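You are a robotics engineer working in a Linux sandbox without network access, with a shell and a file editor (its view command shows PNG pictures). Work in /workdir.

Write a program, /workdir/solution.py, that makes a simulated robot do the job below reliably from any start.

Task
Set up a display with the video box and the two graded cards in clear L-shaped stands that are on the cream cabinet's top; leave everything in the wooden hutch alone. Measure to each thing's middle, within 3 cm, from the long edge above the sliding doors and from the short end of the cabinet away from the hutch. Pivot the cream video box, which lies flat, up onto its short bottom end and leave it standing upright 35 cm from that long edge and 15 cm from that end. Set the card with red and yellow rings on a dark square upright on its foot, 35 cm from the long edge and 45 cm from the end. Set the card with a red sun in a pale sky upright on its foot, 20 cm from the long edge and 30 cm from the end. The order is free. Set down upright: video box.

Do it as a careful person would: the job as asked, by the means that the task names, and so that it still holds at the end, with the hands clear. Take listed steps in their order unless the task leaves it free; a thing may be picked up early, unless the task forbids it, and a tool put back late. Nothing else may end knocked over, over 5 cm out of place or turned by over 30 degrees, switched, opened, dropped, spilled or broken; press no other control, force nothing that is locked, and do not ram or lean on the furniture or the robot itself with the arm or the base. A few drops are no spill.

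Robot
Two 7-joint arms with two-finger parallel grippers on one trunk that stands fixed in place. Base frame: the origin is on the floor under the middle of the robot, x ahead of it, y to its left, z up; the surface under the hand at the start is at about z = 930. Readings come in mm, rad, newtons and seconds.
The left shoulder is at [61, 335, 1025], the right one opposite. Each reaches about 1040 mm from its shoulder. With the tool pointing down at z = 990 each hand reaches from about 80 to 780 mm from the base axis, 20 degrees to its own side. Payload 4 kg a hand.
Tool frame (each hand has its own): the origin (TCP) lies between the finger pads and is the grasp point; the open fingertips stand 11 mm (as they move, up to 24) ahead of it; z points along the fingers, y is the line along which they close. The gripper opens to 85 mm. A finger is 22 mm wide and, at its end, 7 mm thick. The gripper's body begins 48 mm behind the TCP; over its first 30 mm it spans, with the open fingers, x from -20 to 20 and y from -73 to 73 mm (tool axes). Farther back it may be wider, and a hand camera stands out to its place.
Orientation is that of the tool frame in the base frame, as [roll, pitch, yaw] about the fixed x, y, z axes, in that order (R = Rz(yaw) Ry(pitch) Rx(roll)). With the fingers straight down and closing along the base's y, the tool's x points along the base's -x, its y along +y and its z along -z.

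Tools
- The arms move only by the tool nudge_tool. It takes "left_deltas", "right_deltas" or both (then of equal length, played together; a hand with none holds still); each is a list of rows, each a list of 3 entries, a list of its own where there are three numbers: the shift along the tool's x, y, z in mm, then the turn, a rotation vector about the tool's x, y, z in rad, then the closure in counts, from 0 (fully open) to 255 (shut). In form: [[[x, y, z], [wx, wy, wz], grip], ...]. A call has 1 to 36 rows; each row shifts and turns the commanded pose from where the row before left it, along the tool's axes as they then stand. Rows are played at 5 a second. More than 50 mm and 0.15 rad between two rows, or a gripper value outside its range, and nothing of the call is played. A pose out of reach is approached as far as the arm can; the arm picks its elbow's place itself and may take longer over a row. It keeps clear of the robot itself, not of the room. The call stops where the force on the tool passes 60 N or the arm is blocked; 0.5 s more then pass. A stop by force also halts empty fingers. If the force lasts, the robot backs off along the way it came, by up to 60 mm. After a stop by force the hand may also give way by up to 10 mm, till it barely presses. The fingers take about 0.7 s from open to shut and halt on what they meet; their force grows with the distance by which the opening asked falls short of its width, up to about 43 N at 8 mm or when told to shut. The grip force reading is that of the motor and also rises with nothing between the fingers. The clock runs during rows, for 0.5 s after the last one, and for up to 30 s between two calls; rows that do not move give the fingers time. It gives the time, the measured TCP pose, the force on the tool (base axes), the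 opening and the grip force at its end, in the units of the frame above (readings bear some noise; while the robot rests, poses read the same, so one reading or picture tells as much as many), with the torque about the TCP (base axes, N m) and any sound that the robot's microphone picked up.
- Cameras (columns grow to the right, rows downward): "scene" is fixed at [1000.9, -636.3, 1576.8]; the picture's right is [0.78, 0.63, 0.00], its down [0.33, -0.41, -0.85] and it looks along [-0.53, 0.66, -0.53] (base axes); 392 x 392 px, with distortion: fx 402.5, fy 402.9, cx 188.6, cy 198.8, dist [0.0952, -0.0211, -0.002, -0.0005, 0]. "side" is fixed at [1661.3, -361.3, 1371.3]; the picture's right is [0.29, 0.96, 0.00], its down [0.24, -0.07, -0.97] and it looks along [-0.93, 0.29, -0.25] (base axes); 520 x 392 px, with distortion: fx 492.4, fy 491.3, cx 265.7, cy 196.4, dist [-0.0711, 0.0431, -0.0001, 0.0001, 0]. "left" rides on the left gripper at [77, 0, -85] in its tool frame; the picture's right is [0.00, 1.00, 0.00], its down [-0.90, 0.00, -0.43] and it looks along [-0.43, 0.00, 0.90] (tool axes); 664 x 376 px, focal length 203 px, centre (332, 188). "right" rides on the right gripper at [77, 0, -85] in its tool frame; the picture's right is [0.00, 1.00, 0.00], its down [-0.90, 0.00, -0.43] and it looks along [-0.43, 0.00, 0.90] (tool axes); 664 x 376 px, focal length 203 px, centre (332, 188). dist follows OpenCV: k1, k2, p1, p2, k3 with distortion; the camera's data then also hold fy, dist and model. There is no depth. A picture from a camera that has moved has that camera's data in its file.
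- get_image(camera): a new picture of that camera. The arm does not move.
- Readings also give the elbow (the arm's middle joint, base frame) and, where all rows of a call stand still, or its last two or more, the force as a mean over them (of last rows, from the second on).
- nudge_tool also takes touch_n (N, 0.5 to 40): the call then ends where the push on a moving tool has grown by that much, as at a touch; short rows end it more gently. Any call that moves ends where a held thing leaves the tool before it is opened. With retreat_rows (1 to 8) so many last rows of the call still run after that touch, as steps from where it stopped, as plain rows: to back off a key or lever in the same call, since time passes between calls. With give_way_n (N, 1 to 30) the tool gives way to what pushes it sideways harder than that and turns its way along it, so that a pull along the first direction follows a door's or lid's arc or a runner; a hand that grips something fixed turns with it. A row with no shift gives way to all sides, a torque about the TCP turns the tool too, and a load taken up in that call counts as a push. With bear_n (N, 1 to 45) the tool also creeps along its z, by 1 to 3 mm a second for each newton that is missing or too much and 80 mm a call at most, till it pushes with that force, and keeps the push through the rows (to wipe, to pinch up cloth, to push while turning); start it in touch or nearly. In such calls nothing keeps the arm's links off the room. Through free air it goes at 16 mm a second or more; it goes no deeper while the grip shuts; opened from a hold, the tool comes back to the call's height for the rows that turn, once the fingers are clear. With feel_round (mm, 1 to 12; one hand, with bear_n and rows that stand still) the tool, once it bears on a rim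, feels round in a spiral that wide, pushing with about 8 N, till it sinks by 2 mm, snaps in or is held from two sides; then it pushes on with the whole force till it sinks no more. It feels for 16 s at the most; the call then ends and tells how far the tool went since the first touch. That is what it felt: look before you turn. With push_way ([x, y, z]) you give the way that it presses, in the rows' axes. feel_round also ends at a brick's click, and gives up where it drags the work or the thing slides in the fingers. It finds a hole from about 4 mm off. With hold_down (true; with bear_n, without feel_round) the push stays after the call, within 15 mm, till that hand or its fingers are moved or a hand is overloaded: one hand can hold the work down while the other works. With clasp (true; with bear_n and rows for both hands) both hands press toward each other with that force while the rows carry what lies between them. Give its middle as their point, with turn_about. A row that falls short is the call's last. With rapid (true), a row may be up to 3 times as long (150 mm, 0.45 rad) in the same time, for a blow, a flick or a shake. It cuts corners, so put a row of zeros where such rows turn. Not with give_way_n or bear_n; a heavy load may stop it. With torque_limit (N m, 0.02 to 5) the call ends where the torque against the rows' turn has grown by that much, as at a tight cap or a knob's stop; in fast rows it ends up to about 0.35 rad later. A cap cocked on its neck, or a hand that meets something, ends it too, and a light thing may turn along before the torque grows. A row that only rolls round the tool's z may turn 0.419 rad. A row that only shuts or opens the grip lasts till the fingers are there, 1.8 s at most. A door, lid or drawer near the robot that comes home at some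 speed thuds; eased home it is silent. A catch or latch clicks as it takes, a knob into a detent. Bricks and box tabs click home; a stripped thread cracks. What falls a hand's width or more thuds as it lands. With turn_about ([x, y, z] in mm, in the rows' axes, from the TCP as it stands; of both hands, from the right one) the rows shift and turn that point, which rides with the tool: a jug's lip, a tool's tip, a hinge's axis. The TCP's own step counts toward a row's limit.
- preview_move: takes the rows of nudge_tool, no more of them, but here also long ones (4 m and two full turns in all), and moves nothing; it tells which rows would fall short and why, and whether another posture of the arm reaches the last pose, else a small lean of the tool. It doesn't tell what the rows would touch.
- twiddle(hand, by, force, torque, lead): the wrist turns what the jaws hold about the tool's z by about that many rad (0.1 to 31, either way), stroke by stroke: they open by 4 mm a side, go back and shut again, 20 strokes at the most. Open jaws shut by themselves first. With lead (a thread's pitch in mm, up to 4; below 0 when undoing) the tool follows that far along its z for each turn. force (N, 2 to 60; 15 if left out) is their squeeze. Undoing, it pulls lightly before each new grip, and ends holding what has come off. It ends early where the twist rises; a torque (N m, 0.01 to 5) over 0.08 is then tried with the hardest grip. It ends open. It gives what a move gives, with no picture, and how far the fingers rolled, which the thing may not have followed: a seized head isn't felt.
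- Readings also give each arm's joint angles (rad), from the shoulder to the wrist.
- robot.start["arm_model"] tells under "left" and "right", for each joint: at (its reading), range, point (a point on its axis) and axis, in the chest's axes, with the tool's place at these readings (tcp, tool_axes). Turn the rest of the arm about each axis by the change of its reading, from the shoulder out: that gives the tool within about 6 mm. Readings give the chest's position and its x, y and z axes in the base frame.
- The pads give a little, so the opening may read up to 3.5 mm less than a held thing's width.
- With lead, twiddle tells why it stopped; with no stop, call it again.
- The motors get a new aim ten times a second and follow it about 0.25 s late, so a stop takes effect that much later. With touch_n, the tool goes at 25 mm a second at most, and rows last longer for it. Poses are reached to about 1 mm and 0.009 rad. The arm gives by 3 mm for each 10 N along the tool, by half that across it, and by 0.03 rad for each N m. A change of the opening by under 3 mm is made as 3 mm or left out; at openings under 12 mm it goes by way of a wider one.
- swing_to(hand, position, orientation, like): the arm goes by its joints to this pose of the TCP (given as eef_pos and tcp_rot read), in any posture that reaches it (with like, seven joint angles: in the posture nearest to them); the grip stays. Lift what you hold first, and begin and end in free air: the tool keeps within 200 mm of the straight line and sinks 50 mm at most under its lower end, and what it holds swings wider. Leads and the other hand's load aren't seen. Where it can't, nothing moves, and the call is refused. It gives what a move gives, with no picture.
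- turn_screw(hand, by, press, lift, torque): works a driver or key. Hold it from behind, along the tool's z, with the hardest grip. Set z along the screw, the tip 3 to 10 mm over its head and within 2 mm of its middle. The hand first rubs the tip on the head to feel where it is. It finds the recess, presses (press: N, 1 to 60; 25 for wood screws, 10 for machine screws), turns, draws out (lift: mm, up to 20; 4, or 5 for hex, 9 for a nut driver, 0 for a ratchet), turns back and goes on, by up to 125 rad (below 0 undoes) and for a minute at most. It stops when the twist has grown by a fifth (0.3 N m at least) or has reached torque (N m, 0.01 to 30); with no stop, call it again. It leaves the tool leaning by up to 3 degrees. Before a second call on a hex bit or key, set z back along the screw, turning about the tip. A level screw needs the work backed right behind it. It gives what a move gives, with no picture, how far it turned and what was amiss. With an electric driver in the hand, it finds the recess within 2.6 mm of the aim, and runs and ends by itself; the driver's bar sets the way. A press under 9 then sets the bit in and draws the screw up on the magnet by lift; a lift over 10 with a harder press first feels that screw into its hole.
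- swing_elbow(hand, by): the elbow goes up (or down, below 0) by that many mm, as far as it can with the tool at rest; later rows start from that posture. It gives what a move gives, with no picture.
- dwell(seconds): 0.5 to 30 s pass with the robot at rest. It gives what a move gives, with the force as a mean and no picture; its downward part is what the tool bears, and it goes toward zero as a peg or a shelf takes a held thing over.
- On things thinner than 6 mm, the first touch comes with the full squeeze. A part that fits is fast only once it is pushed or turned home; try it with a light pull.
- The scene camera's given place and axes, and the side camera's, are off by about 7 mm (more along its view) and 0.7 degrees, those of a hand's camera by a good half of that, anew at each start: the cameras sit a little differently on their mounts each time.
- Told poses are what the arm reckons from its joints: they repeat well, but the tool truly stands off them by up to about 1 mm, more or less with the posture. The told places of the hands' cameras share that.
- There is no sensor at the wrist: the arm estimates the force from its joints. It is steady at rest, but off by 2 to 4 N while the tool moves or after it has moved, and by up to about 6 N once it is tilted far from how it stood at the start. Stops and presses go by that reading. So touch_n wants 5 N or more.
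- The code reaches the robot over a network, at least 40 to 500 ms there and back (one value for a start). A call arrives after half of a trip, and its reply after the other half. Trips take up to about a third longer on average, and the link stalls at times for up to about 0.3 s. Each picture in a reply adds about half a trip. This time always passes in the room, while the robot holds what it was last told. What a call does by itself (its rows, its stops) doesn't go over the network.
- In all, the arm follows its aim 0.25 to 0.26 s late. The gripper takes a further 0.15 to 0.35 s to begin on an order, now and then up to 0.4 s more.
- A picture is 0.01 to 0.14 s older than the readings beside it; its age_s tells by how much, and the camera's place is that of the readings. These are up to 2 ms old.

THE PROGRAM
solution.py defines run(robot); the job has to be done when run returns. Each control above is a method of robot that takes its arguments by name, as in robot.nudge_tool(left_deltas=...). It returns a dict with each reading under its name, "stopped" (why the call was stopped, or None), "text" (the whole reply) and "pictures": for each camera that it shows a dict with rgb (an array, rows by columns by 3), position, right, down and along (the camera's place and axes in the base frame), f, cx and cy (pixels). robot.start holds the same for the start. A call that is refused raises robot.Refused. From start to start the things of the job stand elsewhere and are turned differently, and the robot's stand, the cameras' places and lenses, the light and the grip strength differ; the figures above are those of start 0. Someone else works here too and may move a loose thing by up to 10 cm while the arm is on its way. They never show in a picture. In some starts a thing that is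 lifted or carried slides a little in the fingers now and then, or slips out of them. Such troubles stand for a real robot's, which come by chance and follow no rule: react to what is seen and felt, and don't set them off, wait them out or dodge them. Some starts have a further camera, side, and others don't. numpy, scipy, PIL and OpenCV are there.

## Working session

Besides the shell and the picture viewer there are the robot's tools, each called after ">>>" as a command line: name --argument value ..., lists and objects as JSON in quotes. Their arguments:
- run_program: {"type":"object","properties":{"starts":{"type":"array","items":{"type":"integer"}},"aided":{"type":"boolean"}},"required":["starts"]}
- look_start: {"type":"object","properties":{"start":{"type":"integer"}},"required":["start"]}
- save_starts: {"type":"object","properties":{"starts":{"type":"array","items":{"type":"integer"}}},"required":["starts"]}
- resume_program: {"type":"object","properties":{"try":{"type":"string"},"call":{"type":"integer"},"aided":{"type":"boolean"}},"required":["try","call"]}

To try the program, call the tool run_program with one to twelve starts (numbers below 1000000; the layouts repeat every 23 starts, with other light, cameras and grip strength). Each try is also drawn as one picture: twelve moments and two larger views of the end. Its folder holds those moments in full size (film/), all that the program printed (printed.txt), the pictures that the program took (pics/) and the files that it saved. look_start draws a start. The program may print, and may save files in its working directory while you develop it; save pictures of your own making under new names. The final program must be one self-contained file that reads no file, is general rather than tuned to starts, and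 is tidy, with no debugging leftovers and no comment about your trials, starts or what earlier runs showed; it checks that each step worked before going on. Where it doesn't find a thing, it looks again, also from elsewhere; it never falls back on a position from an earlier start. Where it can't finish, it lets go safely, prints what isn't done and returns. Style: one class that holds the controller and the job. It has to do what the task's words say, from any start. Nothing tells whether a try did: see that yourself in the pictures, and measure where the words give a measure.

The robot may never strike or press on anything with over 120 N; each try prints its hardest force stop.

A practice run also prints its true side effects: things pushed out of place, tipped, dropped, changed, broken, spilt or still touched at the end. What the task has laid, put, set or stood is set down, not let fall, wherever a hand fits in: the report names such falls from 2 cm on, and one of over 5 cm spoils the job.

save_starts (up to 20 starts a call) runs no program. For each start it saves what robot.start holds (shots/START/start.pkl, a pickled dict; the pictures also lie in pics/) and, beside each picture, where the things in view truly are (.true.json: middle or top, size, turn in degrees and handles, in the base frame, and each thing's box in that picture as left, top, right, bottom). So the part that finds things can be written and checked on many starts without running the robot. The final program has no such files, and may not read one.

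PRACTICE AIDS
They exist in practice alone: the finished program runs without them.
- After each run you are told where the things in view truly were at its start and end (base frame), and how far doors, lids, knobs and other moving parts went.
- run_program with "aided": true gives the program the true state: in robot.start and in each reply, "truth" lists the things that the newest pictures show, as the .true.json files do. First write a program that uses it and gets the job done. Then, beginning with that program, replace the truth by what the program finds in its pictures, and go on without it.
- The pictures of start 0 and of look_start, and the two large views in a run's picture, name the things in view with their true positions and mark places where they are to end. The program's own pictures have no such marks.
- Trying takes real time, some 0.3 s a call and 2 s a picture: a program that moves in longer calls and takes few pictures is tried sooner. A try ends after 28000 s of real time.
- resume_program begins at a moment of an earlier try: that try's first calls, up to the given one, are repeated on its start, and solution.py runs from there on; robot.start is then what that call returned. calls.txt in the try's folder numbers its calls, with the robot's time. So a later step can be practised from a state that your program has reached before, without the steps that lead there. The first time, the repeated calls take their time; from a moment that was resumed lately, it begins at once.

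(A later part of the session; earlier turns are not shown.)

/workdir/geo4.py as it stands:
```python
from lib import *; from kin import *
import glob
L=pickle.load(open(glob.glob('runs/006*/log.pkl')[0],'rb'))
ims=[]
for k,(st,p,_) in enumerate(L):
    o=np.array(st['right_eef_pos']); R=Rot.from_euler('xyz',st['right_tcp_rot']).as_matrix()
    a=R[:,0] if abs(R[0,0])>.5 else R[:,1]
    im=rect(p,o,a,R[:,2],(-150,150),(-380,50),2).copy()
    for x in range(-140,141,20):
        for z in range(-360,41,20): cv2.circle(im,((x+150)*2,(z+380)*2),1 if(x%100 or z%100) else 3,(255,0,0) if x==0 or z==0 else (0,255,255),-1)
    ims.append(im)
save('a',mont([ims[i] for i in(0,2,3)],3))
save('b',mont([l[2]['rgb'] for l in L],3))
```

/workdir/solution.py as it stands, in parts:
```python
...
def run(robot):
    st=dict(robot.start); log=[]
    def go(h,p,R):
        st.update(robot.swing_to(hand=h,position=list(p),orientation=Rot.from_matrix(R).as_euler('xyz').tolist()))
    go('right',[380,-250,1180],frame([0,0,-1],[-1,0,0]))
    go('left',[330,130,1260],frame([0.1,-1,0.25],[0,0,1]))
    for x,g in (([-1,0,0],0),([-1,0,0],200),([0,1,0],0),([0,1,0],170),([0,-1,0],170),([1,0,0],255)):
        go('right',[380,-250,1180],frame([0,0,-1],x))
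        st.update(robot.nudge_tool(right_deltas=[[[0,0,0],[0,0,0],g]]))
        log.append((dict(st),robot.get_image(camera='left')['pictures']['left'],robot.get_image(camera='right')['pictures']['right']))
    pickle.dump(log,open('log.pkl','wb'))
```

View /workdir/pics/a.png

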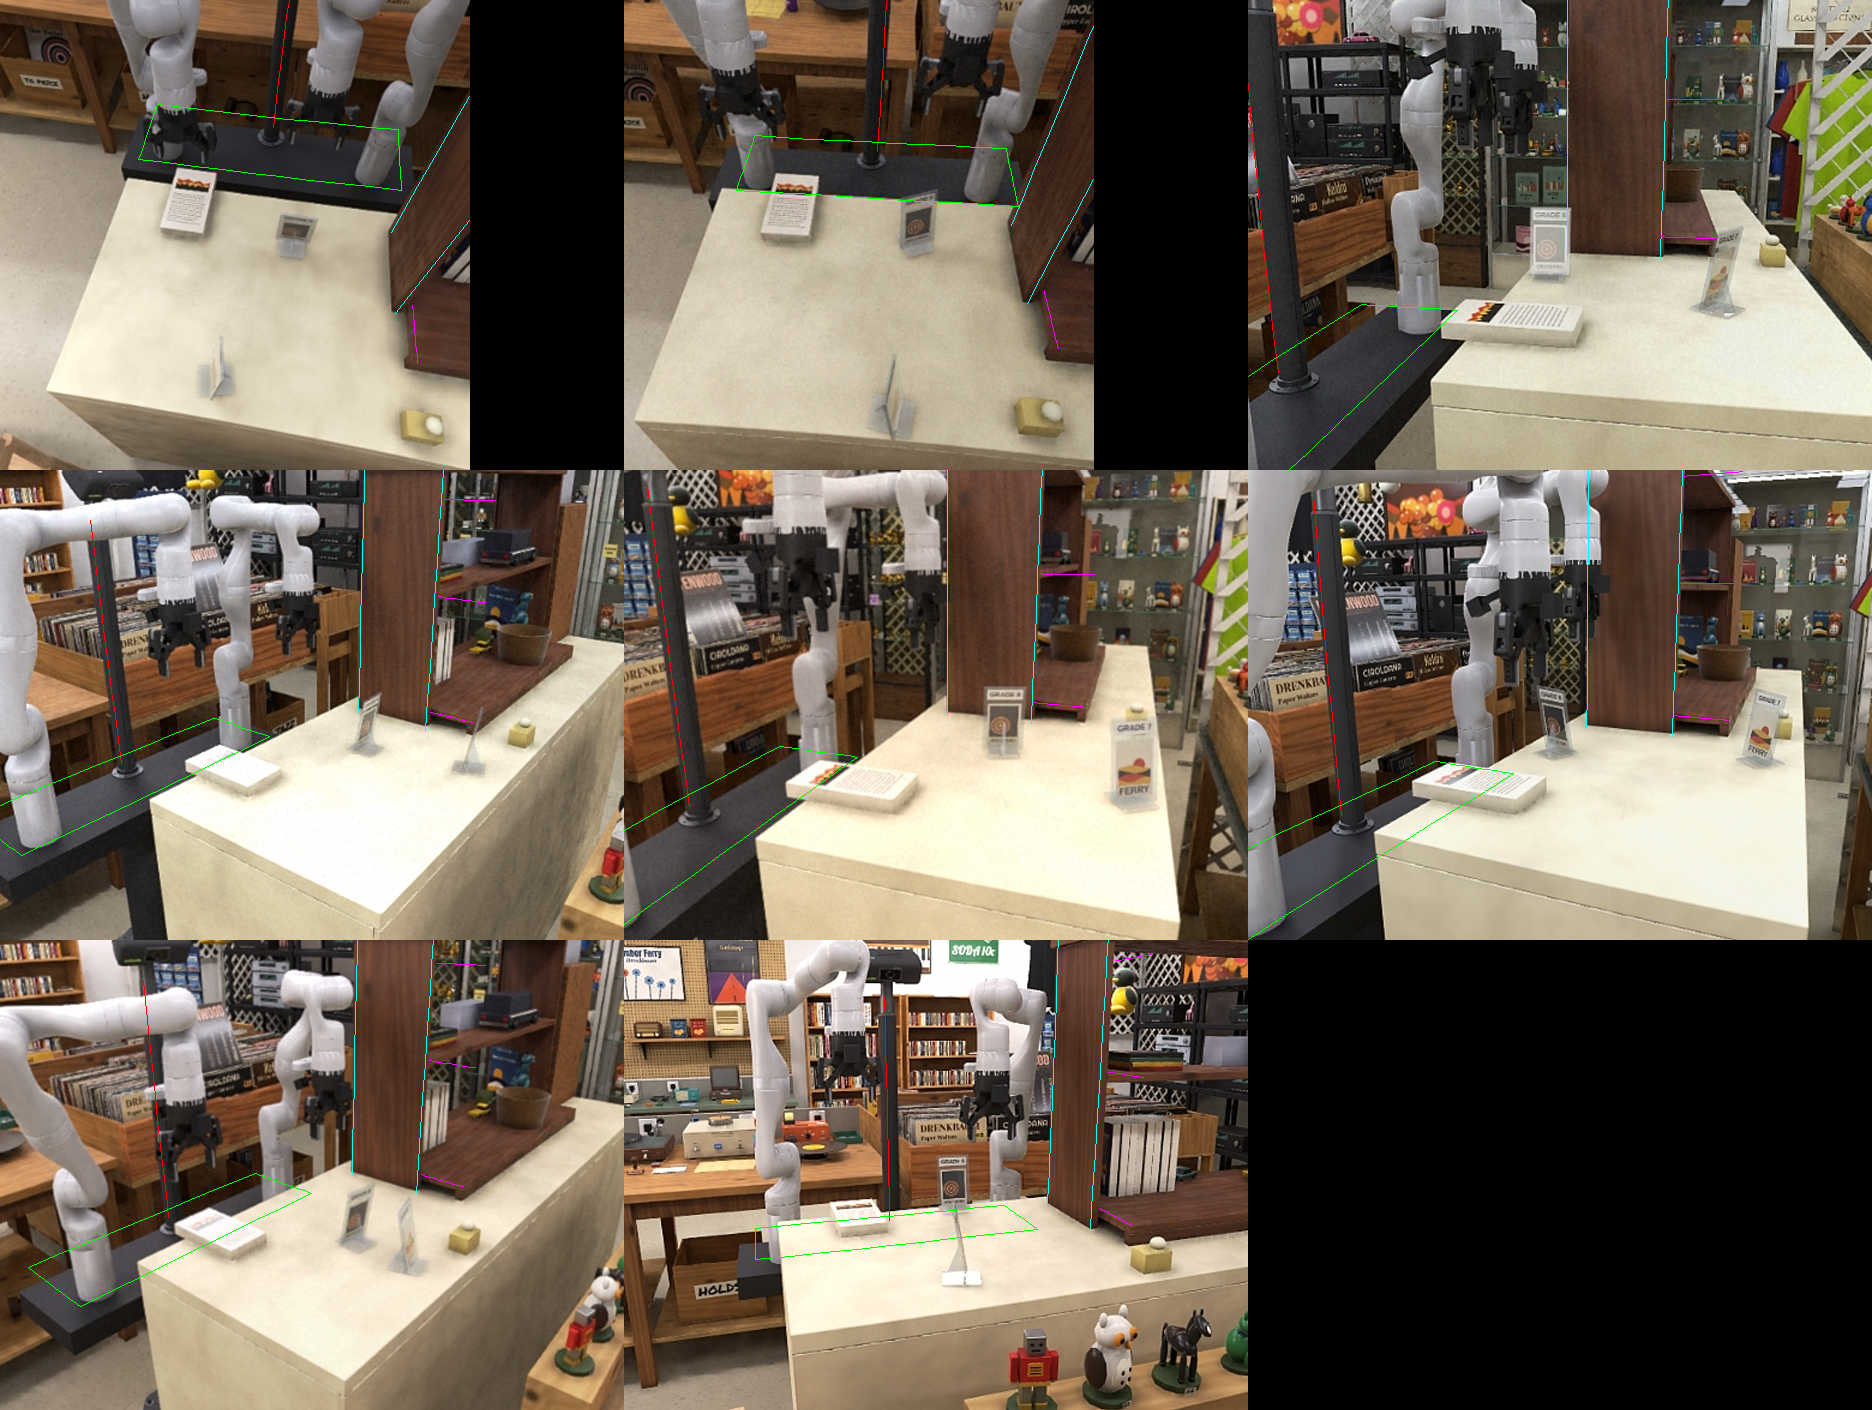

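View /workdir/pics/b.png

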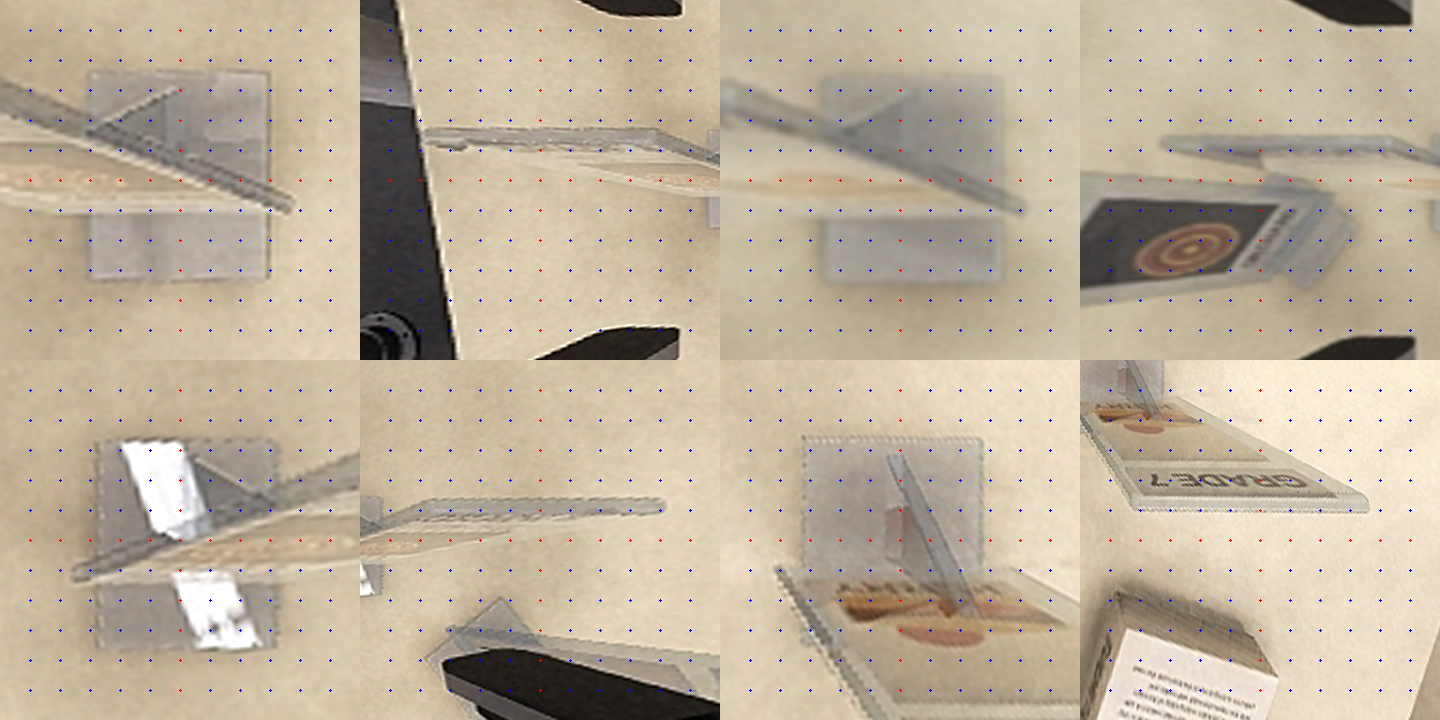

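```bash
cd /workdir; sed -i "s/go('left',\[330,130,1260\],frame(\[0.1,-1,0.25\],\[0,0,1\]))/go('left',[380,0,1200],frame([0,-1,-0.35],[0,0,-1]))/" solution.py; sed -i 's/runs\/006/runs\/007/' geo4.py; grep -n "go('left'" solution.py
```

```text
39:    go('left',[380,0,1200],frame([0,-1,-0.35],[0,0,-1]))
```

>>> run_program --starts '[6]' --aided true

```text
start 6: the program ran to its end; ended at 56 s after 26 calls; force stops 0; side effects: none; picture: runs/007_start6/film.png
truly, at the start (base frame, mm): video box middle [460.0, -70.0, 943.0], turned -90.0 degrees; cream cabinet top top [675.0, 30.0, 930.0], turned -90.0 degrees; graded trading card middle [619.0, 212.0, 999.0], turned -87.0 degrees; graded trading card middle [856.0, 265.0, 999.0], turned -72.0 degrees; paperback book middle [538.0, 523.0, 1064.0], turned 0.0 degrees; paperback book middle [543.0, 546.0, 1064.0], turned 0.0 degrees; paperback book middle [542.0, 569.0, 1064.0], turned 0.0 degrees; paperback book middle [536.0, 593.0, 1064.0], turned 0.0 degrees; paperback book middle [539.0, 618.0, 1064.0], turned 0.0 degrees; compact disc case middle [560.0, 600.0, 1280.0], turned -91.0 degrees; compact disc case middle [560.0, 600.0, 1291.0], turned -87.0 degrees; paperback book middle [537.0, 641.0, 1064.0], turned 0.0 degrees; compact disc case middle [560.0, 600.0, 1301.0], turned -92.0 degrees; compact disc case middle [560.0, 600.0, 1311.0], turned -93.0 degrees; paperback book middle [540.0, 666.0, 1064.0], turned 0.0 degrees
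truly, at the end (base frame, mm): video box middle [460.0, -70.0, 943.0], turned -90.0 degrees; cream cabinet top top [675.0, 30.0, 930.0], turned -90.0 degrees; graded trading card middle [619.0, 212.0, 999.0], turned -87.0 degrees; graded trading card middle [856.0, 265.0, 999.0], turned -72.0 degrees
```

```bash
cd /workdir; python3 geo4.py
```

```text
(no output)
```

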